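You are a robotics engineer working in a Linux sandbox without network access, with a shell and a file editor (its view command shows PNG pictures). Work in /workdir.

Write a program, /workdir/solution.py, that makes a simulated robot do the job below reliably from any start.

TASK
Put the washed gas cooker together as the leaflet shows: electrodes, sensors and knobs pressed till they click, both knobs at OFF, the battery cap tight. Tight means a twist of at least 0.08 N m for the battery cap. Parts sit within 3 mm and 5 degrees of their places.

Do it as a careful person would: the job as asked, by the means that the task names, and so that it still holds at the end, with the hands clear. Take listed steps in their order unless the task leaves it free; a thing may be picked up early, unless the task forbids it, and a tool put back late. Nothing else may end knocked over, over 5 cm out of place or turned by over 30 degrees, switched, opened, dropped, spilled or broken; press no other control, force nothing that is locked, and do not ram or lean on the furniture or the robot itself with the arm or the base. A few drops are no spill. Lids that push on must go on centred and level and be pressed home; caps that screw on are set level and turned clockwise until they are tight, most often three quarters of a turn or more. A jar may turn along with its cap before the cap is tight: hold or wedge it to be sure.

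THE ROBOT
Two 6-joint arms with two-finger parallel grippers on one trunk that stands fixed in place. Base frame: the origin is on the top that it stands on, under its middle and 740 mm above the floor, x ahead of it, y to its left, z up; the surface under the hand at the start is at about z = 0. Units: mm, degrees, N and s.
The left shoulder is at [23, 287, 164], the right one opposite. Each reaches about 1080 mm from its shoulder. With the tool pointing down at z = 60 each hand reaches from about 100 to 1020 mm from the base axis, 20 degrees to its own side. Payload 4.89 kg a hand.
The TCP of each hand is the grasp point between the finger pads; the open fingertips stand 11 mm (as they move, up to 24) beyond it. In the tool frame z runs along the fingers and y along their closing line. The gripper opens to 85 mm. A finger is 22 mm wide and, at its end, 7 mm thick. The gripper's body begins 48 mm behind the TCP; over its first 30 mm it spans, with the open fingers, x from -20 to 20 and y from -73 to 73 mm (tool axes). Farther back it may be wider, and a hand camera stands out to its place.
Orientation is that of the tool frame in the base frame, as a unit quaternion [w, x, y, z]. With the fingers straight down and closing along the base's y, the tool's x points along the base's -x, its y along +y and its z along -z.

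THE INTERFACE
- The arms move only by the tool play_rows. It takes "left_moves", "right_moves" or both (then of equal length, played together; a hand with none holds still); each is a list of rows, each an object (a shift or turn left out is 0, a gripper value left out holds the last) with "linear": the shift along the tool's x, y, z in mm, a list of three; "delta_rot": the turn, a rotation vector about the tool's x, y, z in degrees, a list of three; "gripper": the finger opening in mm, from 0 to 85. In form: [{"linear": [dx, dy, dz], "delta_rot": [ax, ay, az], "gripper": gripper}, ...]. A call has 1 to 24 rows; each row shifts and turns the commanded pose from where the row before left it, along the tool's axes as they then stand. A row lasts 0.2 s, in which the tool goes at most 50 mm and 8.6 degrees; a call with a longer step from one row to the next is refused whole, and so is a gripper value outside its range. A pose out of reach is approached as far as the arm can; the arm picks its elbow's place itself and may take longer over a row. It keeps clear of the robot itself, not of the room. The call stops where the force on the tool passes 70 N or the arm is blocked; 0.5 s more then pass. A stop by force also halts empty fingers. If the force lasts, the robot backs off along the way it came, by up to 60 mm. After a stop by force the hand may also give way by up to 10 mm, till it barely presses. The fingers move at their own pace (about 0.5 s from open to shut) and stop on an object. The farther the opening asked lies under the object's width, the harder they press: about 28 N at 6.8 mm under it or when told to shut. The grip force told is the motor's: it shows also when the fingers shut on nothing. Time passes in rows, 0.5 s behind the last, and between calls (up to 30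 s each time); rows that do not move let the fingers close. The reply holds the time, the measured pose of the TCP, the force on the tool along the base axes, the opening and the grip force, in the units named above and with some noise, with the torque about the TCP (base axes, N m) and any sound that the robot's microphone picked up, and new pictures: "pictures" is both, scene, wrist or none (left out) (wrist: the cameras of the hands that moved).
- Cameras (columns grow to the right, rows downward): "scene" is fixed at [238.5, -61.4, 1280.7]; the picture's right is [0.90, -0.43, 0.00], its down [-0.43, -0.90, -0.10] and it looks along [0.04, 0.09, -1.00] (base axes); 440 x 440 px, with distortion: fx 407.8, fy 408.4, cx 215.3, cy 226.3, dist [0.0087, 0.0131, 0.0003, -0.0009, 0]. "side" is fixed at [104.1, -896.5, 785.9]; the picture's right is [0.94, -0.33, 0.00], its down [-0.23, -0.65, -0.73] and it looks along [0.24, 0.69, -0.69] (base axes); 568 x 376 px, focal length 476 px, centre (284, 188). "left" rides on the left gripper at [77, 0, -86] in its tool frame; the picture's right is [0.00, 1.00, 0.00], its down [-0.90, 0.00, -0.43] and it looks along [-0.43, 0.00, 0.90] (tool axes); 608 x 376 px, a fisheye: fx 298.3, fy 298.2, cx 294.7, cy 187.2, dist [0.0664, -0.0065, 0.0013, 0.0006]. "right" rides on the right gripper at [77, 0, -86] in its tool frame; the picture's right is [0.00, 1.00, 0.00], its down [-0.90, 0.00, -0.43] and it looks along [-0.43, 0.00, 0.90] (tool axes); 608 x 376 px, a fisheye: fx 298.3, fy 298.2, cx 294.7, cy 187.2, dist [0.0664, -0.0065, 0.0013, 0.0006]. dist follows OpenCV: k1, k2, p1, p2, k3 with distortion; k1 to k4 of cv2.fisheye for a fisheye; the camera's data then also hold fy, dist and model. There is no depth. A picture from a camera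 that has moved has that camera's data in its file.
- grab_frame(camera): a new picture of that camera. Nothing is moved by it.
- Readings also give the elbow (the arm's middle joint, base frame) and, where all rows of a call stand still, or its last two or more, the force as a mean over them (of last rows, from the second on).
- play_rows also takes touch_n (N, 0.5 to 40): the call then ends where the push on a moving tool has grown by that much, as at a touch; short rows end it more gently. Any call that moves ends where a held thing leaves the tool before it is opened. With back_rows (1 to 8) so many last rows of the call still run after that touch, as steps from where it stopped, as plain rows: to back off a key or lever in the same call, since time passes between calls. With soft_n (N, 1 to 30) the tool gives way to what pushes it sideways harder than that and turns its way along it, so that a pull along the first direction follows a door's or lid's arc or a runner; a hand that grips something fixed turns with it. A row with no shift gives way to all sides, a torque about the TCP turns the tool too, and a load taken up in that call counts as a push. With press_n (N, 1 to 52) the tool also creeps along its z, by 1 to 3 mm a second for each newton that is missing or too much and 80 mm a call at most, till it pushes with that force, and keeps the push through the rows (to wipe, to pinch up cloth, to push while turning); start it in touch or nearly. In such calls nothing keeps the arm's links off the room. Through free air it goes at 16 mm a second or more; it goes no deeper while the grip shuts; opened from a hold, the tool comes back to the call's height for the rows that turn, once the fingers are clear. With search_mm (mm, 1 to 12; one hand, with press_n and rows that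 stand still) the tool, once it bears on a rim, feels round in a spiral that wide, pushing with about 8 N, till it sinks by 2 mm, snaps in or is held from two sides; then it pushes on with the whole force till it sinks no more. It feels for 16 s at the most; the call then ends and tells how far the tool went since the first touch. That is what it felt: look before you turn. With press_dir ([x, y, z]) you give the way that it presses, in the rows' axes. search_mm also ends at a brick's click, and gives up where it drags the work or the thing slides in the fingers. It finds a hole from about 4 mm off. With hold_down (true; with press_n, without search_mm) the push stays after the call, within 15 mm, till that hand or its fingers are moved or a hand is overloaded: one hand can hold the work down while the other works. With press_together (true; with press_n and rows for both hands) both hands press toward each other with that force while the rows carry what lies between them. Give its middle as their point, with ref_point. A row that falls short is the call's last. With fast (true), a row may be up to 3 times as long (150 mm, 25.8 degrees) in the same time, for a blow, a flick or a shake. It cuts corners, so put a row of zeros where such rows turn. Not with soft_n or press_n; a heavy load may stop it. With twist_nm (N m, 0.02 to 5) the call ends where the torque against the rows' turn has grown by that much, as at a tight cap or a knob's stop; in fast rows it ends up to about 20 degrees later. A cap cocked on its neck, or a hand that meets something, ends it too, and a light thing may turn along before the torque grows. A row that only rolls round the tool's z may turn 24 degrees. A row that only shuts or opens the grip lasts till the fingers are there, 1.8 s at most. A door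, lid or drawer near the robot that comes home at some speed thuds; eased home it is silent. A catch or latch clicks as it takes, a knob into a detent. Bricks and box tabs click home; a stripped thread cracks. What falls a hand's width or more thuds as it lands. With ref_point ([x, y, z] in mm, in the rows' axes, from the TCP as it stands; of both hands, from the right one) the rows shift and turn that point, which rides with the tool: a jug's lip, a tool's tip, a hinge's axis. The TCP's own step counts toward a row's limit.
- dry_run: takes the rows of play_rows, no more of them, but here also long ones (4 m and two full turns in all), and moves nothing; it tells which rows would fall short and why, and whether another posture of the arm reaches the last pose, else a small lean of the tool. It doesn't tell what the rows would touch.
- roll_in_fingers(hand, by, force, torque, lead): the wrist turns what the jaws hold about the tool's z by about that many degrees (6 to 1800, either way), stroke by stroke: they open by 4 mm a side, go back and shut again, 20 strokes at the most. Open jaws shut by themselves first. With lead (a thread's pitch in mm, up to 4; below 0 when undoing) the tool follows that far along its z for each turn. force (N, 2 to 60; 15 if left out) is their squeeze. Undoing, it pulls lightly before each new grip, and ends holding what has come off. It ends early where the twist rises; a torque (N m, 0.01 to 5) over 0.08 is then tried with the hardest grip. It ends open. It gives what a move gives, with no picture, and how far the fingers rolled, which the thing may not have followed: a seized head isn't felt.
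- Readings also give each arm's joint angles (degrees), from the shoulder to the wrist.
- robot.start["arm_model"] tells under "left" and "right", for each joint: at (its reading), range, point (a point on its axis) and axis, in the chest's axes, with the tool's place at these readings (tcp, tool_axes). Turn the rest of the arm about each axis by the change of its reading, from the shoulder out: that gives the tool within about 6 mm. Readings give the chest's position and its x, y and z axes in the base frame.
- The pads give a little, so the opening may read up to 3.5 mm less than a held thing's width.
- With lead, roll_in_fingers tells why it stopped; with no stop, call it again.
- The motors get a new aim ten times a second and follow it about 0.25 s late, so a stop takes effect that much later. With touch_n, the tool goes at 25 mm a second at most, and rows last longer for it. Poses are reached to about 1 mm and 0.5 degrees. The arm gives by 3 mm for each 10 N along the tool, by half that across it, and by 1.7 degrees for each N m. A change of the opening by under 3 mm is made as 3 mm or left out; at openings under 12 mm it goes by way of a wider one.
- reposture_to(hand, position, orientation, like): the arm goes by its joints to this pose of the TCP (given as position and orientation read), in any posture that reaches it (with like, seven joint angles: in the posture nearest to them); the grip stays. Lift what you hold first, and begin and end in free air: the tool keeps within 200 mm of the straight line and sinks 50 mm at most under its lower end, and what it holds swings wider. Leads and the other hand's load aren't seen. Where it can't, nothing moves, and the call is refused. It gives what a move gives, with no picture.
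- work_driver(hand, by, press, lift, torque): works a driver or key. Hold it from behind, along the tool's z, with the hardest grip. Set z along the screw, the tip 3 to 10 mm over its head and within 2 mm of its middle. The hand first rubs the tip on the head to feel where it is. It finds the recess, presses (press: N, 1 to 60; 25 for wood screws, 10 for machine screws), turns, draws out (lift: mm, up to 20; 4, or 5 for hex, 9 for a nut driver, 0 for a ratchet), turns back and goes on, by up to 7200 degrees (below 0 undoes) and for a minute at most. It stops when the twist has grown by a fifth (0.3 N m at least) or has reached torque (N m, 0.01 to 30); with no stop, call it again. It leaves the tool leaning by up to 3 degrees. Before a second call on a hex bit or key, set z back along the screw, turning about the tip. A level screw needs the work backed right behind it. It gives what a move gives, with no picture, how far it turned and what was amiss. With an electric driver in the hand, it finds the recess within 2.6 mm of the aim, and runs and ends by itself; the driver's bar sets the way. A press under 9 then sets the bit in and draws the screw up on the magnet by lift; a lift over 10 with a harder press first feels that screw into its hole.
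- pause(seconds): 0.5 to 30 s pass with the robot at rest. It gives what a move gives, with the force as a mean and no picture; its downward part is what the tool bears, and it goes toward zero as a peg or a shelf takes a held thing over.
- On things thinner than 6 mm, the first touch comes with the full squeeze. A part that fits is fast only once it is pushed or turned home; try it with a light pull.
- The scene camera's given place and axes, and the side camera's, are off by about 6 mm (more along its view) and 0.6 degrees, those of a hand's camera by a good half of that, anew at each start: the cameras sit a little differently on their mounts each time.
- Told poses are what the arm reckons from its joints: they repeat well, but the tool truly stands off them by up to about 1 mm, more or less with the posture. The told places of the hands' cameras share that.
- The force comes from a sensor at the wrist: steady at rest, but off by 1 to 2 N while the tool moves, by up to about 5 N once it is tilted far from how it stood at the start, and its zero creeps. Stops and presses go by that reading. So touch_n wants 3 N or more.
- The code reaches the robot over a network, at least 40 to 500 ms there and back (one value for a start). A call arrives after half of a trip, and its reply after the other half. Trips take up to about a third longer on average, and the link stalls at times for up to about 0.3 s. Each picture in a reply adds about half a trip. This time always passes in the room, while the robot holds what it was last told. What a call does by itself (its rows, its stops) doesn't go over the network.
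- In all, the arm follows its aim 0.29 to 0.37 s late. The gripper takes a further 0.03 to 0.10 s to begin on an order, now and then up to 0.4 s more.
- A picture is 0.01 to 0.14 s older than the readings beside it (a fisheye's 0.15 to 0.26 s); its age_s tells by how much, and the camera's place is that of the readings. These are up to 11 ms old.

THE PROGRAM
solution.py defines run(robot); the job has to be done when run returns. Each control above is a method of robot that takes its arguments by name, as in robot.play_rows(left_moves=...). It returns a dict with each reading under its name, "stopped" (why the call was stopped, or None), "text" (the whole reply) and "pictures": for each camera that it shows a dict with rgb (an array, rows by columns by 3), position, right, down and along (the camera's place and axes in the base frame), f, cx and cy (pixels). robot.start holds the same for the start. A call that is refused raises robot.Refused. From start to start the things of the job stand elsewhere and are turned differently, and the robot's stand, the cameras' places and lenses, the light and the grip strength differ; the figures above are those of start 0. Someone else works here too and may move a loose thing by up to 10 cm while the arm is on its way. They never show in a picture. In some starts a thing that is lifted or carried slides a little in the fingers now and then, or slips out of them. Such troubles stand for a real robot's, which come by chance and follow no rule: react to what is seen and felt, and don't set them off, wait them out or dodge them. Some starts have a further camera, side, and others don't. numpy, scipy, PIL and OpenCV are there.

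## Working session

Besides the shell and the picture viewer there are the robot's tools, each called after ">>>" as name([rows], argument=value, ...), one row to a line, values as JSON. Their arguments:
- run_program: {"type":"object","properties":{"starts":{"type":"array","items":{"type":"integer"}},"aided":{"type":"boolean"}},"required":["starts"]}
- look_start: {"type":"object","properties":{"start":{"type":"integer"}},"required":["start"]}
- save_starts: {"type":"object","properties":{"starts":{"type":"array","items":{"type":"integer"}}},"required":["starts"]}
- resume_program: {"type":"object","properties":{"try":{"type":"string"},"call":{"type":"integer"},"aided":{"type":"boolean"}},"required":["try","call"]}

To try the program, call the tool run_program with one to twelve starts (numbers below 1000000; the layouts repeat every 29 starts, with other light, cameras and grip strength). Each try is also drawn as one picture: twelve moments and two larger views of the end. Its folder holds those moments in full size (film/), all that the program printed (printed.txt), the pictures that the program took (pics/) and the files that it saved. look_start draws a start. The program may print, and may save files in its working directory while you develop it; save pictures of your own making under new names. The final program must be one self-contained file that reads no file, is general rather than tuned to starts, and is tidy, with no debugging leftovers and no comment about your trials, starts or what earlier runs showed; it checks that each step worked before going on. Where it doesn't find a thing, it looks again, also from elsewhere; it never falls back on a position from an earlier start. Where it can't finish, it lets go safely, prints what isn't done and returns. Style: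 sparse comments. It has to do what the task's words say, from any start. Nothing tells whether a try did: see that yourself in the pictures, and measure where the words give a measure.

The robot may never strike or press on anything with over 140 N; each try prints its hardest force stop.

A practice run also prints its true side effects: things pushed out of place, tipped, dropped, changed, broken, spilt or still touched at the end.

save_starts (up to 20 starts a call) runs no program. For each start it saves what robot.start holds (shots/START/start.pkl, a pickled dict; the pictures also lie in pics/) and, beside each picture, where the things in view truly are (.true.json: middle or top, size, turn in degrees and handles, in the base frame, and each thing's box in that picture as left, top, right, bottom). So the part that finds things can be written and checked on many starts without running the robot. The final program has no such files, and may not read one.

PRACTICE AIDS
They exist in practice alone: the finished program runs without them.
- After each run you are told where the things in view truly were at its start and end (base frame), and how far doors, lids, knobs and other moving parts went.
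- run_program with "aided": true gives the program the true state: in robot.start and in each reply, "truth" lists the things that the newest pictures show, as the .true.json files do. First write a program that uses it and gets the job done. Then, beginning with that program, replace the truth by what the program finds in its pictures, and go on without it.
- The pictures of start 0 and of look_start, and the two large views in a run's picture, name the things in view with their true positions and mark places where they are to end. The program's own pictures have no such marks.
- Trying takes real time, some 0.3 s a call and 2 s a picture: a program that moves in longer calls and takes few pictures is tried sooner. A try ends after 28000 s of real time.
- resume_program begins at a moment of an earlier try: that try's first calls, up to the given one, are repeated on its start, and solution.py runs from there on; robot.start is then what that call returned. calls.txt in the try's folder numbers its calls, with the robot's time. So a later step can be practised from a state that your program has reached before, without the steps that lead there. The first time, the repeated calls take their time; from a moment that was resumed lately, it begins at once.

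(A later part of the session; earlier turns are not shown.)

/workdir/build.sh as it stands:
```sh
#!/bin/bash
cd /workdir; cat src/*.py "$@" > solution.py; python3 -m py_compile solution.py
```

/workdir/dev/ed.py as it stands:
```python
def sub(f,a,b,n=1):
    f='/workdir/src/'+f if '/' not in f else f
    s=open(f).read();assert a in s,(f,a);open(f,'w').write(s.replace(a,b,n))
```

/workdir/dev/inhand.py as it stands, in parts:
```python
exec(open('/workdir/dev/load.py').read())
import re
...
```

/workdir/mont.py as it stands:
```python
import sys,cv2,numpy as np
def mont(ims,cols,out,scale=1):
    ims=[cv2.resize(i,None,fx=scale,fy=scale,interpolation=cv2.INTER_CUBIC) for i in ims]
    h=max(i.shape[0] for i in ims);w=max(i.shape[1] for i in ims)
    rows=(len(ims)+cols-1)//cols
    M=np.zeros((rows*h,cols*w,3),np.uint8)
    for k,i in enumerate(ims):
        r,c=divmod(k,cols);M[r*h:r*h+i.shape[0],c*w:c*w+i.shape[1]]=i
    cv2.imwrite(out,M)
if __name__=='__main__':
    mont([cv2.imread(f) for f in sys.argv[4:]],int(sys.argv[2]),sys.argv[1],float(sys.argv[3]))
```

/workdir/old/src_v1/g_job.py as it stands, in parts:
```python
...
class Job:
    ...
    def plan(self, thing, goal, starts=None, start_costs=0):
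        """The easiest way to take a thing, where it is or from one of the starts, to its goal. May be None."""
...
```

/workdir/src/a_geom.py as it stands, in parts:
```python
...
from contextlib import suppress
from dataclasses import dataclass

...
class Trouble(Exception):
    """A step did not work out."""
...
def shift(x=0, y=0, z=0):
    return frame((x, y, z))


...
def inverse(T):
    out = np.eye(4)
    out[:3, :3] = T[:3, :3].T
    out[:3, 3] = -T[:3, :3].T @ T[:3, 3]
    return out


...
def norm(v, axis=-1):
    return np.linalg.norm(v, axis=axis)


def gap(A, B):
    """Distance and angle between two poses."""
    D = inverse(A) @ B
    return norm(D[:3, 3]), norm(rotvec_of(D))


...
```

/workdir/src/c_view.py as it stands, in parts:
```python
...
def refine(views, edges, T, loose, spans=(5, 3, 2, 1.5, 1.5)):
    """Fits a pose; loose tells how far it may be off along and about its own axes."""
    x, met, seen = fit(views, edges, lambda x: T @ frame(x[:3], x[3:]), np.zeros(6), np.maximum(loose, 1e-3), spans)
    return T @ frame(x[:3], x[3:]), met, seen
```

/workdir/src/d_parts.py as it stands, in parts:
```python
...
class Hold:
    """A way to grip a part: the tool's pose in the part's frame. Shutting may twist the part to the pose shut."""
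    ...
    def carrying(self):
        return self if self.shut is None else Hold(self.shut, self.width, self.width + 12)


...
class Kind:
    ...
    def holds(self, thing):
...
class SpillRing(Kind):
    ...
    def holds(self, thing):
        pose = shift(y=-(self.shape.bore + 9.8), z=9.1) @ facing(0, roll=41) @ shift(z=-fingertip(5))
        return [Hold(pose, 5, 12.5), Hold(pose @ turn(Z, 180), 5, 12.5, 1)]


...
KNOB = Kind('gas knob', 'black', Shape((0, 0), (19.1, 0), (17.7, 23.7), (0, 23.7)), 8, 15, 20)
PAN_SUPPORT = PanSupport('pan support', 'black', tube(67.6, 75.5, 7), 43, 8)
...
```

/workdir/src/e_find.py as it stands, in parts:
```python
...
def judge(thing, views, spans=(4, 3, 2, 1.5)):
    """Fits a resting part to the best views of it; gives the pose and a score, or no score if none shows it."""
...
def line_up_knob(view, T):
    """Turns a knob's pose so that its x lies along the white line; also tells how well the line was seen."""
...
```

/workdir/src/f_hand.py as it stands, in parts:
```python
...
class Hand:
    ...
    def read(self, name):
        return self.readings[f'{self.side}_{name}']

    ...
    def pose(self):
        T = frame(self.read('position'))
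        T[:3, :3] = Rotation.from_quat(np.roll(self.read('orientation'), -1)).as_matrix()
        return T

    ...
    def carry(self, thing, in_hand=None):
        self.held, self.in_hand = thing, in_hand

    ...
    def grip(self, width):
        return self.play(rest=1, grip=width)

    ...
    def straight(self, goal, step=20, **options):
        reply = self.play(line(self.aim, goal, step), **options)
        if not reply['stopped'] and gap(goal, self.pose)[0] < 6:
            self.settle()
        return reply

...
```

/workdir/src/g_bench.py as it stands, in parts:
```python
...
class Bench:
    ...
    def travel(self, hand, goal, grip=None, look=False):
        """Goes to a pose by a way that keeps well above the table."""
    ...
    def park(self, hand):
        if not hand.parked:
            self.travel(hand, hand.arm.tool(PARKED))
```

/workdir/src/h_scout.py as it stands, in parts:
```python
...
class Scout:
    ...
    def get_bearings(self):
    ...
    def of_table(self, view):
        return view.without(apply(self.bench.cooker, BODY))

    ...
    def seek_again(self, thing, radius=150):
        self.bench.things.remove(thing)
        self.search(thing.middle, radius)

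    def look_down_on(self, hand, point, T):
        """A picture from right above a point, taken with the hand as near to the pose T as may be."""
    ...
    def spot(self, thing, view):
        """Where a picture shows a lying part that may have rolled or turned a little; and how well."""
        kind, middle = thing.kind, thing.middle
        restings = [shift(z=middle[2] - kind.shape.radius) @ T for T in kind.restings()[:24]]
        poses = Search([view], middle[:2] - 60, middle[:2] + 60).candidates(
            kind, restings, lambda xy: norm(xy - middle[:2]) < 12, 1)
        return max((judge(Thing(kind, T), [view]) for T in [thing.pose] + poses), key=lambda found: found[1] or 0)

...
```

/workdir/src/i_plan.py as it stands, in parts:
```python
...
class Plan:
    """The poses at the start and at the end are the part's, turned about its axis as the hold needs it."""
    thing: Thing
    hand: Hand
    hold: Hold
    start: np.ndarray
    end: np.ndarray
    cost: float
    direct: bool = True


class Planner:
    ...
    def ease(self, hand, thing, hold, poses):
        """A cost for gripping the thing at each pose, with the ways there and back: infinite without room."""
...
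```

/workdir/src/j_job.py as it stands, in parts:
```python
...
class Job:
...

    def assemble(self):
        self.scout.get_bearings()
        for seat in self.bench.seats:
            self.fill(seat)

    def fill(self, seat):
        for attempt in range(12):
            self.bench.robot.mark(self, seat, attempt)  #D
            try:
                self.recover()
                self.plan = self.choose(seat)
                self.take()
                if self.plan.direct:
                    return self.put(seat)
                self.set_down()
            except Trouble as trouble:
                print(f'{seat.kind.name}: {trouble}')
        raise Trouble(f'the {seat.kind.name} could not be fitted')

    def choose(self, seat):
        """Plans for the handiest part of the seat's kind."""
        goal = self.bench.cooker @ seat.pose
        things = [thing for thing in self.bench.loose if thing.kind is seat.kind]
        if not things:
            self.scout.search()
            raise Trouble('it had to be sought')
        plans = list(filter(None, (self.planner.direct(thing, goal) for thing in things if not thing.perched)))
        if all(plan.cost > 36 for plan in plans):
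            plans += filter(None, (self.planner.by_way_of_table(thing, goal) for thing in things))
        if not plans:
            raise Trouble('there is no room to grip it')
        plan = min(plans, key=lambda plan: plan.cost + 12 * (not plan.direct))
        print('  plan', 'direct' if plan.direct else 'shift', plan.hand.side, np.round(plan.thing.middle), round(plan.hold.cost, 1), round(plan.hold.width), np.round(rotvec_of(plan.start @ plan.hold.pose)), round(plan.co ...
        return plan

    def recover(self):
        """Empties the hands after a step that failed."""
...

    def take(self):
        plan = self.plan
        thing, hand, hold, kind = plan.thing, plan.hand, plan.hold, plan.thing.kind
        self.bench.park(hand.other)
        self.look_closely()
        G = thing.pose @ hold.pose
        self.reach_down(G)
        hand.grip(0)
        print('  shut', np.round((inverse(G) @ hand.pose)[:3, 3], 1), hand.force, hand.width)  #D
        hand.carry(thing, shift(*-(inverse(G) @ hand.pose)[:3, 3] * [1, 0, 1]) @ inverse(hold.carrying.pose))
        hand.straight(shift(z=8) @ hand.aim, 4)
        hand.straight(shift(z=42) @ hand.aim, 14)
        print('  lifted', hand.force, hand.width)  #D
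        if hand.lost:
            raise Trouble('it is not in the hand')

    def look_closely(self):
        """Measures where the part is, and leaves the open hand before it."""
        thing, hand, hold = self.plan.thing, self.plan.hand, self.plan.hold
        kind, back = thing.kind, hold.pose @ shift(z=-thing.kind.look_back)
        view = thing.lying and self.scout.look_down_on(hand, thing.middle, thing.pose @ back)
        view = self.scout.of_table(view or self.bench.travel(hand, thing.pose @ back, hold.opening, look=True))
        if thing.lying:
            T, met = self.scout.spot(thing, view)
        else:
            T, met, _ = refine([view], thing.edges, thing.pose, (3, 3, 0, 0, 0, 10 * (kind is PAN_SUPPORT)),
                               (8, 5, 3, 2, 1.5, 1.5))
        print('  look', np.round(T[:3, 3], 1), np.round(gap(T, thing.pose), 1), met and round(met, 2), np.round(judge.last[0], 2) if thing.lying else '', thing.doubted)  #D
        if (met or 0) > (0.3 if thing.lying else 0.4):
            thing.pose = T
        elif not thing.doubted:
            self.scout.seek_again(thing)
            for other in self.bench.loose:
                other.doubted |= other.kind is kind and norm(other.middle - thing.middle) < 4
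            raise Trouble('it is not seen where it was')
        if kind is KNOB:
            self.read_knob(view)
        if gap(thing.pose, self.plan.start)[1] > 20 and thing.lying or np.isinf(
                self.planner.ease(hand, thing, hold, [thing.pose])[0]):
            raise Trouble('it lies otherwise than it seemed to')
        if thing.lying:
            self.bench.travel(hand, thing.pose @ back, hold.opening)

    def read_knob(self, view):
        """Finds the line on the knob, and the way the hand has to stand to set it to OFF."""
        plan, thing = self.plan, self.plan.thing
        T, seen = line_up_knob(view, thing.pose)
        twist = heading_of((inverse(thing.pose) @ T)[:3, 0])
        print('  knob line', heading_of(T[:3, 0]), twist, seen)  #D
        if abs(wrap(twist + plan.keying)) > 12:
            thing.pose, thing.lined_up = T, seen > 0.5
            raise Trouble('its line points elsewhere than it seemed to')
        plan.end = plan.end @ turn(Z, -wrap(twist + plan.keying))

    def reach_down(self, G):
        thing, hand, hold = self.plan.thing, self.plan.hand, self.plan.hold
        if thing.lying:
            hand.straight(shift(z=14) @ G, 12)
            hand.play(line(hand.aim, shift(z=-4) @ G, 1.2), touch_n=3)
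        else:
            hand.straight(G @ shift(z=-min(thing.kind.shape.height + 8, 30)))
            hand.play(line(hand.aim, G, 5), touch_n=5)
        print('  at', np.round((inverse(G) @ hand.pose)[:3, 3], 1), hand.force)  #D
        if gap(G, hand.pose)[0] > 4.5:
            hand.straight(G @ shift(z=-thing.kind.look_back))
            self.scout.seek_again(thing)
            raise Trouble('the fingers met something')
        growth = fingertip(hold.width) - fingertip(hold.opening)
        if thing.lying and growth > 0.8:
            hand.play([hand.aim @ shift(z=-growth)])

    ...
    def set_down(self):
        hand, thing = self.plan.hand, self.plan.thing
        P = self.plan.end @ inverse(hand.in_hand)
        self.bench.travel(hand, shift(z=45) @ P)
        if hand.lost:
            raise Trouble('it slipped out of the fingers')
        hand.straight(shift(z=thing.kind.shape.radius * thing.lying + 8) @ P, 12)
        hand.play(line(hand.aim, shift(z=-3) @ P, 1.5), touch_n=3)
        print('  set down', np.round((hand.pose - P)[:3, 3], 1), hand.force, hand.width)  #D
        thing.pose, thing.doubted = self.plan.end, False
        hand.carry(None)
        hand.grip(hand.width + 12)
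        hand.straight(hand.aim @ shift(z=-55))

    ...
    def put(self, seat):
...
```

```bash
cd /workdir && cat dev/spy.py dev/show.sh dev/ed.py dev/load.py; ls runs | tail -8; ls runs/016* | head -20
```

```text
import pickle as _pk, time as _time
class Spy:
    def __init__(s,robot):
        s._r=robot;s.start=robot.start;s.Refused=robot.Refused;s.n=0;s.f=open('log.pkl','wb');s.t=0
        _pk.dump(('start',{},robot.start,''),s.f);s.tag=''
    def __getattr__(s,name):
        def call(**kw):
            s.n+=1
            r=getattr(s._r,name)(**kw)
            _pk.dump((name,kw,r,s.tag),s.f);s.f.flush();s.t=r.get('time_s',s.t);s.last=r
            extra={k:v for k,v in r.items() if not k.startswith(('left_','right_','chest','text','pictures','time','stopped','truth','head pan','every row','stops so far')) and 'joints allow' not in k}
            if r['stopped'] or extra: print('   #%d'%s.n,name,{k:v for k,v in kw.items() if 'moves' not in k},str(r['stopped'])[:110],extra or '')
            return r
        return call
def rd(h,tag=''):
    print('#%d'%h.robot.n,tag,h.side,np.round(h.pose[:3,3],1),'aim-',np.round((h.aim-h.pose)[:3,3],1),'F',h.force,'M',h.read('moment'),'w',h.width,h.read('grasp_force'))
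#!/bin/bash
# show.sh run [pattern]
f=$(ls -d runs/$1 | head -1); t=$f/debug.txt; [ -f $t ] || t=$f/printed.txt
grep -v "the force on the tool changed\|^  found\|^  shut\|^  lifted" $t | sed 's/  */ /g; s/\[ /[/g; s/ \]/]/g; s/{.press_n[^}]*}//' | cut -c1-170
def sub(f,a,b,n=1):
    f='/workdir/src/'+f if '/' not in f else f
    s=open(f).read();assert a in s,(f,a);open(f,'w').write(s.replace(a,b,n))
import glob,pickle,json,sys,os,cv2,numpy as np
sys.path.insert(0,'/workdir')
from mont import mont
for _f in sorted(glob.glob('/workdir/src/*.py')): exec(compile(open(_f).read(),_f,'exec'))
def pk(f): return pickle.load(open(f,'rb'))
def bgr(a): return np.ascontiguousarray(a[...,::-1])
def tool_of(rd,h):
    M=np.eye(4);M[:3,:3]=Rotation.from_quat(np.roll(rd[h+'_orientation'],-1)).as_matrix();M[:3,3]=rd[h+'_position'];return M
def oldview(l,mount=np.zeros(6)):
    v=View(l[2],mount,tool_of(l[3],l[1]));v.hide_fingers(l[3][l[1]+'_width']);return v
def overlay(v,T,E,scale=3,half=None,centre=None,g=0.8,mask=False):
    uv=v.project(apply(T,E[:,:3]))
    im=v.rgb.copy()
    if mask: im[v.free==0]=im[v.free==0]*.6+[0,0,90]
    c=np.round(uv.mean(0) if centre is None else v.project(np.array(centre,float))).astype(int)
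    if half:
        hx,hy=half if isinstance(half,tuple) else (half,half)
        im=cv2.copyMakeBorder(im,400,400,400,400,0);c=np.clip(c,0,[607,375]);im=im[c[1]+400-hy:c[1]+400+hy,c[0]+400-hx:c[0]+400+hx];uv=uv-c+[hx,hy]
    im=(255*(im/max(1,im.max()))**g).astype(np.uint8)
    im=cv2.resize(bgr(im),None,fx=scale,fy=scale,interpolation=cv2.INTER_CUBIC)
    for p in uv: cv2.circle(im,tuple(np.round(((p+.5)*scale-.5)*8).astype(int).clip(-30000,30000)),8,(0,255,0),-1,cv2.LINE_AA,3)
    return cv2.rotate(im,cv2.ROTATE_180)
def freefit(views,model,P,names,spans=(5,3,2,1.5,1.5,1.5),mount=None):
    # model(P,eye_world)->world edges ; fit the named dims
    x=np.array([P[n] for n in names],float)
    def px(x):
        Q=dict(P);Q.update(zip(names,x));out=[]
        for v in views:
            if mount: v.remount(np.array([Q[mount+str(i)] for i in range(6)]))
            out.append(model(Q,v.eye))
        return out
    for span in spans:
        sh=px(x);f=[seek_edges(v,s[:,:3],s[:,3:],span) for v,s in zip(views,sh)]
        uv,n,off,w0,seen=(np.concatenate(a) for a in zip(*f))
        J=[]
        for d in np.eye(len(x))*.02:
            s2=px(x+d);J.append(((np.vstack([v.project(s[:,:3]) for v,s in zip(views,s2)])-uv)*n).sum(1)/.02)
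        J=np.clip(np.array(J).T,-30,30);st=np.zeros(len(x))
        for sc in (1,.5,.3,.3):
            w=w0/(1+((off-J@st)/(sc*span))**2)**2
            st=np.linalg.solve(J.T*w@J+np.eye(len(x))*.3,J.T*w@off)
        x=x+st
    px(x);P.update(zip(names,x));r=off-J@st
    print('met',round((w0*(abs(r)<1)).sum()/seen.sum(),2),'rms',round(np.sqrt((w*r*r).sum()/w.sum()),2),' '.join(f'{n}={P[n]:.2f}' for n in names))
def place(T,E): return np.hstack([apply(T,E[:,:3]),E[:,3:]@T[:3,:3].T])
def circ(r,z,c=(0,0),n=40): return circle(r,z,c,n)
def cont(rims,eye,c=(0,0),n=40,hole=False):
    circles=np.array([circle(r,z,c,n) for r,z in rims]);sight=circles[...,:3]-eye
    reach=(sight/-sight[...,2:]*np.cross(circles[...,3:],Z)).sum(-1)
    return circles[np.argmin(reach,0) if hole else np.argmax(reach,0),np.arange(n)]
def seg(a,b,n): 
    a,b=np.array(a,float),np.array(b,float);return np.hstack([a+np.outer((np.arange(n)+.5)/n,b-a),np.tile((b-a)/norm(b-a),(n,1))])
def readlog(run):
    f=open(sorted(glob.glob(f'/workdir/runs/{run}*/log.pkl'),key=len)[0],'rb');out=[]
    while True:
        try: out.append(pickle.load(f))
        except Exception: return out
class FakeRobot:
    def __init__(s,start): s.start=start
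def logviews(L,mounts=None):
    rdg=dict(L[0][2]);fr=FakeRobot(L[0][2]);H={s:Hand(fr,s,rdg) for s in('left','right')};H['left'].other,H['right'].other=H['right'],H['left']
    out=[]
    for n,(name,kw,r,tag) in enumerate(L):
        H['left'].note(r)
        for c in r.get('pictures',{}):
            if c in H:
                if mounts: H[c].mount=mounts[c]
                v=H[c].view(r);v.side=c;v.n=n;v.tag=tag;v.width=H[c].width;out.append(v)
    return out
def unproj(v,uv,z):
    from scipy.optimize import least_squares
    g=v.eye+v.pose[:3,2]*(z-v.eye[2])/v.pose[2,2]
    return least_squares(lambda p:v.project(np.array([*p,z]))-uv,g[:2]).x
def why(job,hand,T,w,thing,landing=True):
    q=hand.arm.joints(T)
    if q is None: return 'no ik'
    room=job.room(hand,thing,True);tb=hand_balls(w);near,far,hb=hand.arm.balls(q,tb)
    c=[room.clearance(hb[:,i:i+1],landing)[0] for i in range(len(tb))];i=int(np.argmin(c))
    links=np.concatenate([near,far],1);links[...,3]+=8
    own=np.concatenate([near[:,:8],hand.arm.column[None]],1)
    return f'q={q.round()} hand {c[i]:.1f} ball {tb[i].round()} at {hb[0,i,:3].round(1)} links {room.clearance(links)[0]:.0f} own {ball_gap(hb,own)[0]-22:.0f} {ball_gap(far[:,5:],own)[0]-20:.0f} {ball_gap(hb[:,1:4],far[:,:9])[0]-12:.0f}'
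def truth_of(s):
    out={}
    for f in sorted(glob.glob(f'/workdir/shots/{s%29}/**/*.true.json',recursive=True)):
        d=json.load(open(f));d=d if isinstance(d,list) else d.get('things',d)
        for t in d: out[(t['name'],tuple(t['centre']))]=t
    return list(out.values())
def true_cooker(s):
    t=[t for t in truth_of(s) if 'cooker' in t['name']][0]
    return upright(*t['centre'][:2],61.4,wrap(t['yaw']+90,180))@shift(x=-7.7)
def startviews(st):
    rdg=dict(st);fr=FakeRobot(st);H={s:Hand(fr,s,rdg) for s in('left','right')};H['left'].other,H['right'].other=H['right'],H['left']
    vs=[H[s].view(st) for s in H]
    for c in('scene','side'):
        if c in st['pictures']:
            v=View(st['pictures'][c]);v.hide_balls(np.vstack([h.balls() for h in H.values()]+[MAST]));vs.append(v)
    return vs
def survey_data(run):
    d=glob.glob(f'/workdir/runs/{run}')[0];L=readlog(run);st=pk(d+'/state.pkl')
    V=logviews(L,{s:st[s][1] for s in st});C=[st[s][0] for s in st][-1]
    return [v for v in V if v.n>0],C
def data(s):
    C,D=pk(f'/workdir/data/{s}.pkl');V=[]
    for d in D:
        v=View.__new__(View);v.__dict__.update(d);v.rgb=v.rgb.astype(np.float32);V.append(v)
    return C,V
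def datasets(): return sorted(int(os.path.basename(f)[:-4]) for f in glob.glob('/workdir/data/*.pkl'))
KINDS={k.name:k for k in {s.kind for s in seats()}}
def kind_of(n): return KINDS.get({'ignition battery':'battery','white spark electrode':'spark electrode','copper flame sensor':'flame sensor'}.get(n,n))
def mosaic(C,V,pitch=1.0,low=None,high=None,z=3):
    ch=Chart(low or (0,C[1,3]-620),high or (780,C[1,3]+620),pitch);best=np.zeros(ch.xy.shape[:2]);im=np.zeros(best.shape+(3,))
    for v in V:
        v=v.without(apply(C,BODY));rgb,free=ch.picture(v,z);q=free*1000./norm(ch.points(5)-v.eye);q[q<1000/520]=0
        m=q>best;im[m]=rgb[m];best[m]=q[m]
    return ch,bgr(im.astype(np.uint8))
def offline_bench(s,C):
    b=Bench(FakeRobot(pk(f'/workdir/shots/{s%29}/start.pkl')));b.cooker=C
    for h in b.hands: h.calibrated=True
    return b
import re
def textof(run):
    d=glob.glob(f'/workdir/runs/{run}')[0];return open(d+'/debug.txt' if os.path.exists(d+'/debug.txt') else d+'/printed.txt').read()
def mounts_of(run):
    M={'left':np.zeros(6),'right':np.zeros(6)}
    for l in textof(run).split('\n'):
        if l.startswith('calibrated'): M[l.split()[1]]=np.array(re.findall(r'\[([^\]]*)\]',l)[1].split(),float)
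    return M
def grid(ims,n,f='/tmp/a.png'):
    ims=list(ims)
    while len(ims)%n: ims.append(ims[0]*0)
    cv2.imwrite(f,np.vstack([np.hstack(ims[i:i+n]) for i in range(0,len(ims),n)]))
def label(im,t): cv2.putText(im,t,(5,18),0,.55,(0,255,0),2);return im
KINDS['rack']=RACK
def bench_from_log(run):
    tx=textof(run).split('\n');s=int(run.split('start')[1]);C=true_cooker(s);b=offline_bench(s,C)
    for l in tx:
        if l.startswith('=='): break
        if l.startswith('  found'):
            k=KINDS[l[8:l.index('[')].strip()];m=np.array(re.findall(r'\[([^\]]*)\]',l)[0].split(),float);a=float(l.split(']')[1].split()[0])
            T=upright(*m,a)@shift(-k.shape.height/2)@LYING if isinstance(k,Rod) and m[2]<15 else upright(*m[:2],round(m[2]-k.shape.height/2)*(isinstance(k,Rod)),a)
            b.add(Thing(k,T))
    return b
def why(b,hand,T,w,thing,landing=True):
    q=hand.arm.joints(T)
    if q is None: return 'no ik'
    room=b.room(hand,thing,True);tb=hand_balls(w);near,far,hb=hand.arm.balls(q,tb)
    c=[room.clearance(hb[:,i:i+1],landing)[0] if tb[i,3]>0 or i%4==0 else 99 for i in range(len(tb))];i=int(np.argmin(c))
    links=np.concatenate([near,far],1);links[:,2:,3]+=8;links[:,:4,2]+=90
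    own=np.concatenate([near[:,:8],hand.arm.column[None]],1)
    return f'q={q.round()} hand {c[i]:.1f} ball {tb[i].round()} at {hb[0,i,:3].round(1)} links {room.clearance(links)[0]:.0f} own {ball_gap(hb,own)[0]-22:.0f} {ball_gap(far[:,5:],own)[0]-20:.0f} {ball_gap(hb[:,1:4],far[:,:9])[0]-12:.0f}'
def best_why(b,thing,holds,poses,n=3):
    for hand in b.hands:
        room=b.room(hand,thing,True);rows=[]
        for h in holds:
            for P in poses:
                q=hand.arm.joints(P@h.pose)
                if q is not None: rows.append((arm_clearance(hand.arm,q[None],np.vstack([hand_balls(h.width),hand_balls(h.opening)[4:]]),room,True)[0],h,P))
        for c,h,P in sorted(rows,key=lambda r:-r[0])[:n]: print('  ',hand.side,round(c,1),'cost',round(h.cost,1),why(b,hand,P@h.pose,h.opening,thing))
015_start7
015_start9
016_start1
016_start2
016_start3
016_start4
016_start5
016_start6
runs/016_start1:
calls.txt
film
film.png
log.pkl
pics
printed.txt
solution.py

runs/016_start2:
calls.txt
film
film.png
log.pkl
pics
printed.txt
solution.py

runs/016_start3:
calls.txt
```

View /workdir/runs/016_start4/film.png

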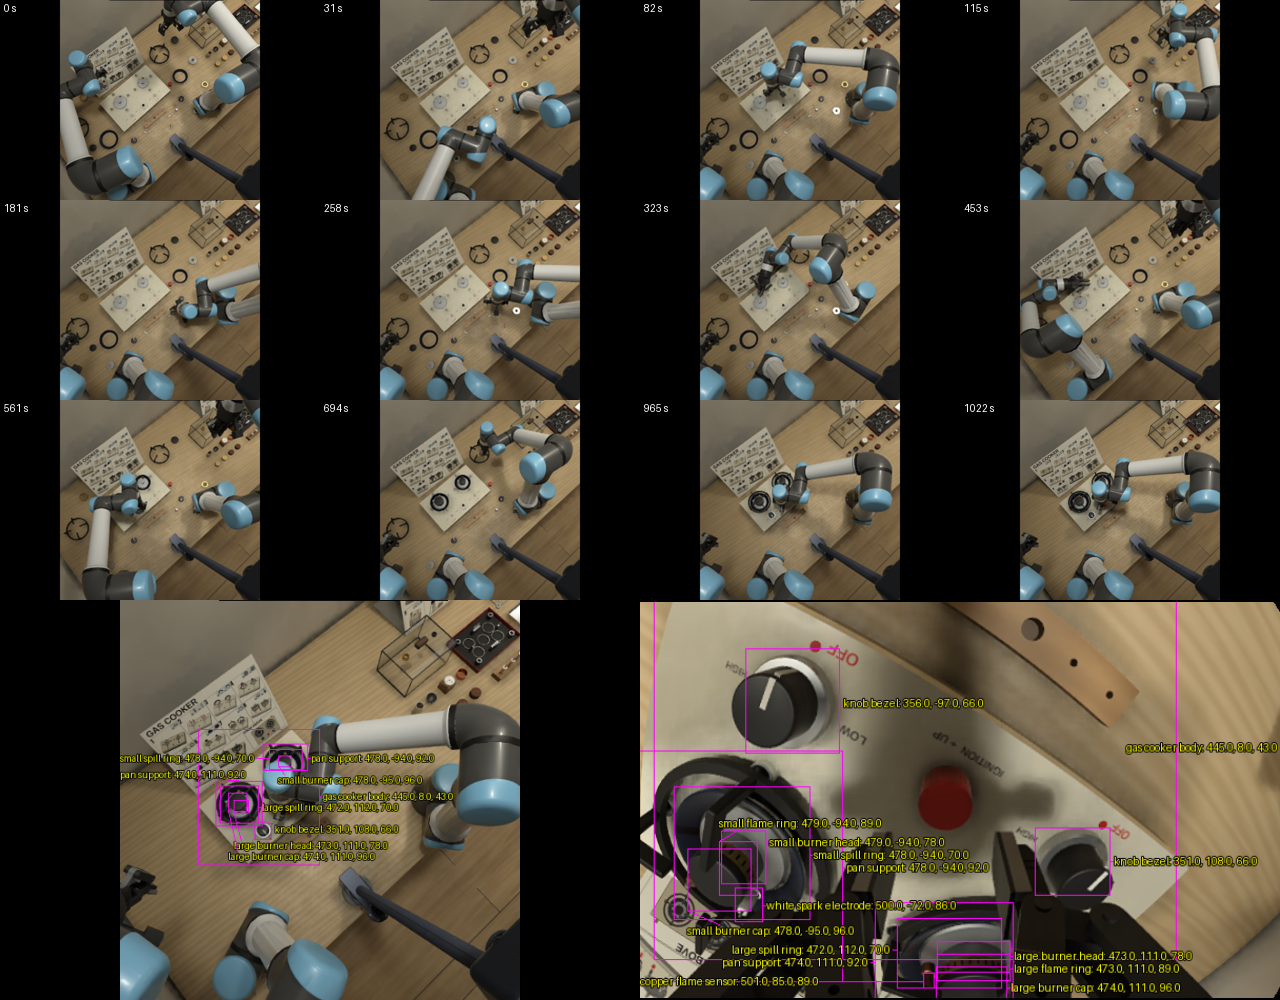

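```bash
cd /workdir && dev/show.sh 016_start4 | sed -n 1,140p
```

```text
calibrated left [434.8 7.5 61.5] [0.27 -0.53 -2.58 -0.25 0.01 -0.03] 0.7 0.83
calibrated right [435.6 7.7 61.5] [2.87 1.29 4.07 -0.27 0.14 -0.07] 0.7 0.82
 missing [] 20
== flame sensor 0 # 31 118.0
 plan direct right [127. -48. 4.] 0.0 9 [-155. 56. 42.] 22.6 [501. 85. 68.]
 look [115. -37.3 4.3] [0.8 0.3] 0.8 1.0 0.7496261025292195 [0. 0.] [0.75 0.54]
 at [-0.2 -0.8 0.7] [-0.1 0.3 0.]
flame sensor: it is not in the hand
 missing [] 2
== flame sensor 1 # 40 171.2
 plan direct right [226. -169. 4.] 3.3 9 [28. 158. -5.] 47.9 [501. 85. 68.]
 look [240.8 -174. 4.4] [0.4 0.7] 0.43 1.0 0.059899531327292574 [37. 179.7] [0.06 0.06]
 missing [] 5
flame sensor: it is not where it was
== flame sensor 2 # 47 192.6
 plan direct right [226. -169. 4.] 3.3 9 [28. 158. -5.] 39.5 [501. 85. 68.]
 look [240.9 -173.6 4.3] [1.3 0.3] 0.38 1.0 0.05676559653912978 [0. 0.1] [0.06 0.05]
 missing [] 5
flame sensor: it is not where it was
== flame sensor 3 # 53 210.1
 plan direct right [226. -168. 5.] 3.3 9 [28. 158. -5.] 39.5 [501. 85. 68.]
 look [240.8 -173.8 4.5] [1.2 1.1] 0.41 1.0 0.05865741740023242 [0. 0.] [0.06 0.06]
 missing [] 3
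flame sensor: it is not where it was
== flame sensor 4 # 57 223.2
 plan direct right [226. -168. 5.] 3.3 9 [27. 158. -5.] 43.0 [501. 85. 68.]
 look [241.1 -173.6 4.5] [0.7 1.] 0.44 1.0 0.06720308136487672 [0. 0.] [0.07 0.06]
 missing [] 4
flame sensor: it is not where it was
== flame sensor 5 # 62 237.6
 plan direct right [227. -169. 4.] 3.3 9 [27. 158. -5.] 40.0 [501. 85. 68.]
 look [241.4 -173.9 4.2] [0.7 1.5] 0.44 1.0 0.06770026330200025 [0.1 0.2] [0.07 0.06]
 missing [] 3
flame sensor: it is not where it was
== flame sensor 6 # 66 250.4
 plan direct right [226. -168. 4.] 3.3 9 [27. 158. -5.] 43.5 [501. 85. 68.]
 look [241.1 -173.9 4.2] [0.9 0.9] 0.47 1.0 0.13173891813137278 [37. 178.3] [0.07 0.13]
 missing [] 4
flame sensor: it is not where it was
== flame sensor 7 # 71 264.8
 plan direct right [226. -169. 4.] 3.3 9 [27. 158. -5.] 41.1 [501. 85. 68.]
 look [241. -173.8 4.3] [1. 0.4] 0.39 1.0 0.05864033828330093 [0. 0.] [0.06 0.06]
 missing [] 3
flame sensor: it is not where it was
== flame sensor 8 # 75 278.2
 plan direct right [227. -169. 4.] 3.3 9 [31. 157. -5.] 34.0 [501. 85. 68.]
 look [241.2 -173.8 4.4] [1.3 8.2] 0.35 1.0 0.06059700445436065 [37.4 176.7] [0.05 0.06]
 missing [] 3
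flame sensor: it is not where it was
== flame sensor 9 # 79 290.2
 plan direct right [223. -167. 4.] 3.3 9 [-171. 31. 30.] 30.2 [501. 85. 68.]
 look [208. -161.5 4.2] [0.6 0.] 0.68 1.0 0.6576378203353916 [36.5 179.] [0.55 0.66]
 at [0.6 -0.3 0.3] [-0.5 0.2 -0.5]
 in hand [1.1 -0.6 0.1] [0. 0. -0.] 0.38 0.55 wide [0.9 -0.4 -0.5] [0.5 2.9 0.3] 0.43 8.7
 cooker [0.3 -0.1 -0.1] [0.03 0.03 -0.06] 0.73 0.32
 down [-0.2 -0. 1.9] [-0.1 1. -0.6]
 pressed [-0.3 0.3 -1.6] [-7.9 -1. 20.1] 8.7 [None, None]
 cooker [0.4 0.1 0.1] [0.02 0.01 -0.02] 0.69 0.48
 seated [-0.4 -0.1 0.4] [-2.8 -0.2 -0.] 0.46 1.0
== flame sensor 0 # 94 328.4
 plan shift right [69. -120. 4.] 0.0 9 [-169. 62. 0.] 6.7 [464. -264. 4.]
 look [56.4 -109.4 4.3] [0.3 0.4] 0.8 1.0 0.7694607380796645 [0. 0.] [0.77 0.56]
 at [-0. 0. 0.6] [0.2 0.1 1.1]
 set down [-0.3 0.5 0.1] [0.1 0. 0.9] 8.7
== flame sensor 1 # 106 356.2
 plan direct right [450. -272. 4.] 3.3 9 [-42. 155. 7.] 12.1 [501. -116. 68.]
 look [464.3 -263.2 4.3] [0.9 0.2] 0.84 1.0 0.7752862137703819 [0. 0.] [0.78 0.59]
 at [-0.2 -0.4 0.7] [1.3 -0.7 1.4]
 in hand [-0.2 0.3 -0.] [-0. -0. 0.] 0.5 0.48 wide [-1.1 0.4 0.1] [-0.3 1.7 -0.] 0.68 8.7
 cooker [0.4 0.1 0.3] [0.01 0. 0.05] 0.73 0.67
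 down [-0.3 -0.5 2.4] [0.2 0.4 0.1]
 pressed [0.1 -0.9 -1.5] [-2.7 -0.1 14.9] 8.7 [None, None]
 cooker [-0.1 0. 0.3] [0.03 0.01 0.02] 0.75 0.85
 seated [-1.7 -0.2 0.] [1. 5. 0.] 0.53 1.0
== spark electrode 0 # 120 384.1
 plan direct left [187. -89. 4.] 3.3 9 [132. 101. -23.] 17.3 [499. 140. 68.]
 look [181.6 -104.2 4.] [1.3 0.2] 0.65 1.0 0.6457572685010147 [0.1 0.2] [0.65 0.47]
 at [-0.3 -0.4 -0.1] [1.2 -2.1 0.6]
 in hand [-1. 0.5 -0.2] [-0. -0. -0.] 0.2 0.52 wide [-3.9 -0.7 -2.5] [0.3 3.2 -0.8] 0.52 8.7
 cooker [-0.8 1. 0.1] [-0.11 -0.03 -0.25] 0.75 0.71
 down [-0.3 -1.2 5.8] [3.9 -5.5 -0.9]
 pressed [0.4 -0.4 2.] [2.7 -6.9 19.8] 8.7 [None, None]
 cooker [-0.9 1. 0.1] [-0.08 -0.05 -0.26] 0.76 0.86
 seated [0.1 0.3 1.1] [2.6 -1.2 0.] 0.65 1.0
== spark electrode 0 # 135 419.8
 plan direct left [212. 112. 4.] 3.3 9 [166. 45. -29.] 32.4 [500. -71. 68.]
 look [196.9 104.7 4.1] [1.3 1.7] 0.66 1.0 0.6177055676815856 [0.1 0.1] [0.62 0.48]
 at [0.3 -0.4 0.1] [0.8 -1.5 1.]
 in hand [-2.1 0.6 -0.4] [-0. -0. -0.] 0.57 0.51 wide [-1.2 0.4 -2.1] [-0.6 0.8 -0.5] 0.63 8.7
 cooker [0.1 0.7 0.2] [-0.06 -0. -0.42] 0.72 0.28
 down [-0.4 -0.2 9.5] [3.8 -4.1 -0.1]
 #147 play_rows  None {'heard': 'snap'}
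 pressed [-0. -0.8 1.2] [1.4 -4.5 19.2] 8.7 [None, 'snap']
 cooker [-0.2 1. -0.1] [-0.08 -0.01 -0.29] 0.71 0.44
 seated [0. 0.6 0.1] [-0.3 0.8 0.] 0.49 1.0
== large spill ring 0 # 149 453.2
 plan direct left [337. 327. 7.] 0 5 [91. -118. -44.] 25.6 [473. 112. 62.]
 look [3.363e+02 3.278e+02 -2.000e-01] [0.9 0.] 0.65 0.94 0.6214304474660788 [0.3 0.] [0.62]
 at [0.4 -0.5 -0.3] [-0.3 -1.3 1.3]
 in hand [0.9 -0.2 0.1] [0. 0. 0.] 0.3 0.66 wide [1.6 0.7 3.1] [3.1 -0.1 -0.3] 0.64 5.1
 cooker [-0.4 0.1 0.] [0.02 -0.02 0.05] 0.62 0.37
 down [0.4 -0.7 0.4] [-2.7 2.1 -0.4]
 pressed [0.4 -0.5 0.4] [-4.7 2.2 5.5] 5.1 [None, None]
 cooker [-0.7 -0.1 -0.2] [-0.01 -0.01 -0.1] 0.62 0.32
 seated [0.4 1.3 0.6] [-0. -2.3 -0.] 0.65 0.94
== small spill ring 0 # 163 483.3
 plan direct left [353. -343. 7.] 0 5 [114. -88. -33.] 27.2 [478. -94. 62.]
 look [3.529e+02 -3.426e+02 1.000e-01] [1. 0.] 0.68 0.94 0.6697233534584907 [0.3 0.] [0.67]
 at [0.9 0.2 -0.7] [1.3 -2.6 1.8]
 in hand [1.2 -0.1 -0.1] [-0. 0. -0.] 0.33 0.67 wide [1.2 0.1 -0.7] [3.4 1. -0.2] 0.56 5.1
 cooker [-1. 0.2 -0.] [-0.02 -0. -0.18] 0.67 0.34
 down [0. -0.9 0.6] [-2.6 1.6 0.1]
 pressed [0.1 -0.7 0.4] [-3.1 3. 6.3] 4.8 [None, None]
 cooker [-0.7 -0.1 -0.1] [-0.03 0.02 -0.15] 0.63 0.34
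 seated [0.9 1. 0.3] [0. -2.6 0.] 0.65 0.95
== large burner head 0 # 177 514.9
 plan direct left [385. -500. 10.] 5.5 58 [98. 128. -19.] 20.7 [473. 112. 68.]
 look [384.7 -500.4 0.] [1. 0.] 0.63 1.0 0.6421736863416838 [0.7 0.] [0.64]
 at [-0. 0.3 -0.] [1.6 -1.3 0.]
 in hand [-0.4 1.1 -0.7] [-0. -0. 0.] 0.59 0.83 wide [-0.1 1. -1.1] [-0.3 0.2 0.1] 0.6 58.5
 cooker [-1. 0.5 0.7] [-0.02 -0. -0.17] 0.56 0.28
 down [0.5 -0.3 0.3] [-1. 0.6 0.3]
 pressed [0.5 -0.3 0.3] [-1.6 1.3 5.] 58.5 [None, None]
 cooker [-1.1 0.2 0.5] [-0.01 -0. -0.13] 0.64 0.3
 seated [0.5 -0.4 0.1] [-0.1 -0.3 -0.] 0.6 1.0
== small burner head 0 # 190 543.9
 plan direct left [120. 265. 10.] 5.5 44 [-144. 83. 28.] 24.8 [478. -94. 68.]
 look [120. 264.7 -0.3] [0.3 0.] 0.55 1.0 0.5301331490935298 [0.1 0.] [0.53]
 at [0.1 0.3 -0.2] [-0.9 0.5 1.1]
 in hand [0.1 -0.9 -0.1] [-0. 0. 0.] 0.54 0.78 wide [-0.9 -0.6 1.4] [0.1 -0.3 0.] 0.53 44.4
 cooker [-0.1 0.1 0.2] [-0.11 -0.03 -0.22] 0.63 0.4
 down [-0.2 0.3 0.7] [-0.1 -1.4 1.1]
 pressed [-0.2 0.2 0.6] [-0.8 -0.9 6.2] 44.4 [None, None]
 cooker [-0. 0.4 0.1] [-0.11 0.01 -0.17] 0.65 0.42
 seated [-2.6 0.1 -1.2] [-0.6 0.8 0.] 0.6 1.0
== large flame ring 0 # 204 576.5
 plan direct left [693. 281. 6.] 5.5 58 [98. 128. -19.] 19.0 [473. 112. 82.]
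 look [6.922e+02 2.815e+02 1.000e-01] [0.4 0.] 0.67 1.0 0.6047212323483114 [0.3 0.] [0.6]
 at [-0. -0.7 0.4] [1.6 -1.3 0.]
 in hand [-0.3 0.4 -0.5] [-0. 0. 0.] 0.62 0.82 wide [0.8 0.3 -2.5] [0.9 0.3 -0.4] 0.65 57.6
```

```bash
cd /workdir && cat > /tmp/e.py <<'EOF'
import sys; sys.path.insert(0,'/workdir/dev')
from ed import sub
# plans are kept in the part's own frame
sub('i_plan.py','''    """The poses at the start and at the end are the part's, turned about its axis as the hold needs it."""
    thing: Thing
    hand: Hand
    hold: Hold
    start: np.ndarray
    end: np.ndarray
    cost: float
    direct: bool = True
''','''    """A hand takes a thing from the pose start to the pose end: to its seat if direct, else to a spot on the table."""
    thing: Thing
    hand: Hand
    hold: Hold
    start: np.ndarray
    end: np.ndarray
    cost: float
    direct: bool = True

    def adopt(self):
        """A round thing is planned for in turned poses; this hands the turn over to the hold."""
        twist = inverse(self.thing.pose) @ self.start
        self.hold = replace(self.hold, pose=twist @ self.hold.pose, shut=twist @ self.hold.carrying.pose)
        self.start, self.end = self.thing.pose, self.end @ inverse(twist)
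        return self
''')
sub('a_geom.py','from dataclasses import dataclass','from dataclasses import dataclass, replace')
sub('d_parts.py','''        return self if self.shut is None else Hold(self.shut, self.width, self.width + 12)''','''        return Hold(self.pose if self.shut is None else self.shut, self.width, min(self.opening, self.width + 13))''')
s=open('/workdir/src/j_job.py').read()
a=s.index('    def assemble(self):'); b=s.index('    def choose(self, seat):')
s=s[:a]+'''    def assemble(self):
        self.scout.get_bearings()
        for seat in self.bench.seats:
            self.fill(seat)

    def fill(self, seat):
        for attempt in range(14):
            self.bench.robot.mark(self, seat, attempt)  #D
            try:
                self.recover()
                self.plan = self.choose(seat)
                if self.look_closely():
                    self.take()
                    if self.plan.direct:
                        return self.put(seat)
                    self.set_down()
            except (Trouble, self.bench.robot.Refused) as trouble:
                print(f'{seat.kind.name}: {trouble}')
        raise Trouble(f'the {seat.kind.name} could not be fitted')

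    def leave(self):
        """Puts down what the hands hold and takes them out of the way."""
        with suppress(Trouble, self.bench.robot.Refused):
            self.recover()
        for hand in self.bench.hands if self.bench.cooker is not None else ():
            with suppress(Trouble, self.bench.robot.Refused):
                self.bench.park(hand)

'''+s[b:]
s=s.replace("        plan = min(plans, key=lambda plan: plan.cost + 12 * (not plan.direct))\n","        plan = min(plans, key=lambda plan: plan.cost + 12 * (not plan.direct)).adopt()\n")
a=s.index('    def take(self):'); b=s.index('    def reach_down(self, G):')
s=s[:a]+'''    def look_closely(self):
        """Measures where the part is and leaves the open hand before it; tells whether the plan still holds."""
        thing, hand, hold = self.plan.thing, self.plan.hand, self.plan.hold
        kind, back = thing.kind, hold.pose @ shift(z=-thing.kind.look_back)
        self.bench.park(hand.other)
        view = thing.lying and self.scout.look_down_on(hand, thing.middle, thing.pose @ back)
        view = self.scout.of_table(view or self.bench.travel(hand, thing.pose @ back, hold.opening, look=True))
        if thing.lying:
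            T, met = self.scout.spot(thing, view)
        else:
            T, met, _ = refine([view], thing.edges, thing.pose, (3, 3, 0, 0, 0, 10 * (kind is PAN_SUPPORT)),
                               (8, 5, 3, 2, 1.5, 1.5))
        if kind is KNOB:
            T, seen = line_up_knob(view, T)
            print('  line', round(seen, 2))  #D
            met *= seen > 0.4
        print('  look', np.round(T[:3, 3], 1), np.round(gap(T, thing.pose), 1), met and round(met, 2), np.round(judge.last[0], 2) if thing.lying else '', thing.doubted)  #D
        if (met or 0) > (0.3 if thing.lying else 0.4):
            thing.pose = T
        elif not thing.doubted:
            self.scout.seek_again(thing)
            for other in self.bench.loose:
                other.doubted |= other.kind is kind and norm(other.middle - thing.middle) < 4
            return False
        if gap(thing.pose, self.plan.start)[1] > 15 or np.isinf(self.planner.ease(hand, thing, hold, [thing.pose])[0]):
            return False
        if thing.lying:
            self.bench.travel(hand, thing.pose @ back, hold.opening)
        return True

    def take(self):
        thing, hand, hold = self.plan.thing, self.plan.hand, self.plan.hold
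        G = thing.pose @ hold.pose
        self.reach_down(G)
        hand.grip(0)
        print('  shut', np.round((inverse(G) @ hand.pose)[:3, 3], 1), hand.force, hand.width)  #D
        hand.carry(thing, shift(*-(inverse(G) @ hand.pose)[:3, 3] * [1, 0, 1]) @ inverse(hold.carrying.pose))
        for rise, step in ((8, 4), (42, 14)):
            if not hand.lost:
                hand.straight(shift(z=rise) @ hand.aim, step)
        print('  lifted', hand.force, hand.width)  #D
        if hand.lost:
            hand.grip(hold.opening)
            hand.straight(G @ shift(z=-thing.kind.look_back))
            hand.carry(None)
            self.scout.seek_again(thing)
            raise Trouble('it is not in the hand')

'''+s[b:]
s=s.replace('''    except Trouble as trouble:
        print('Not done:', trouble)
    except SystemExit:  #D
        pass  #D
''','''    except (Trouble, robot.Refused) as trouble:
        left = [seat.kind.name for seat in job.bench.seats if not seat.thing]
        print(f'Stopped, as {trouble}. Not fitted: {", ".join(left)}.')
    job.leave()
''')
open('/workdir/src/j_job.py','w').write(s)
EOF
python3 /tmp/e.py
cat > dev/spy.py <<'EOF'


import pickle as _pk, time as _time, builtins as _bi, os as _os, traceback as _tb
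_dbg = None
def print(*a, **k):
    global _dbg
    if _dbg is None: _dbg = open('debug.txt', 'w')
    _bi.print(*a, **k, file=_dbg, flush=True)
np.set_printoptions(suppress=True, linewidth=200)
def _state(job):
    b = job.bench
    return dict(cooker=b.cooker, span=b.span, things=[(t.kind.name, t.pose, t.score, t.seated, t.doubted) for t in b.things],
                seats=[b.things.index(s.thing) if s.thing else None for s in b.seats],
                hands=[(h.mount, h.calibrated, h.aim, h.first_pose, b.things.index(h.held) if h.held else None, h.in_hand) for h in b.hands])
class Spy:
    def __init__(s,robot):
        global _dbg
        _dbg = None
        s._r=robot;s.start=robot.start;s.Refused=robot.Refused;s.n=0;s.f=open('log.pkl','wb');s.g=open('states.pkl','wb');s.t=0
        _pk.dump(('start',{},robot.start,''),s.f);s.tag='';s.t0=_time.time();s.retries=0
    def mark(s,job,seat,attempt):
        i=job.bench.seats.index(seat);s.tag=f'{i} {seat.kind.name}';s.retries+=attempt>0
        print('==',s.tag,attempt,'#',s.n,s.t)
        _pk.dump((s.n,s.t,i,_state(job)),s.g);s.g.flush()
    def finish(s,job):
        print('END',s.n,s.t,round(_time.time()-s.t0),round(_time.process_time()))
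        _bi.print('seated',sum(bool(x.thing) for x in job.bench.seats),'retries',s.retries)
    def __getattr__(s,name):
        def call(**kw):
            s.n+=1
            r=getattr(s._r,name)(**kw)
            _pk.dump((name,kw,r,s.tag),s.f);s.f.flush();s.t=r.get('time_s',s.t);s.last=r
            extra={k:v for k,v in r.items() if not k.startswith(('left_','right_','chest','text','pictures','time','stopped','truth','head pan','every row','stops so far')) and 'joints allow' not in k}
            if r['stopped'] or extra: print('   #%d'%s.n,name,{k:v for k,v in kw.items() if 'moves' not in k},str(r['stopped'])[:110],extra or '')
            return r
        return call
def rd(h,tag=''):
    print('#%d'%h.robot.n,tag,h.side,np.round(h.pose[:3,3],1),'aim-',np.round((h.aim-h.pose)[:3,3],1),'F',h.force,'M',h.read('moment'),'w',h.width,h.read('grasp_force'))
EOF
./build.sh dev/spy.py && du -sh runs runs/016_start4 runs/016_start4/* && df -h /workdir | tail -1
```

```text
1.3G	runs
/dev/vda        252G  3.1G   79G   4% /
```

```bash
cd /workdir && python3 - <<'EOF'
import sys; sys.path.insert(0,'/workdir/dev')
from ed import sub
sub('j_job.py','hand.grip(hand.width + 12)','hand.grip(self.plan.hold.carrying.opening)')
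EOF
./build.sh dev/spy.py
```

```text
(no output)
```

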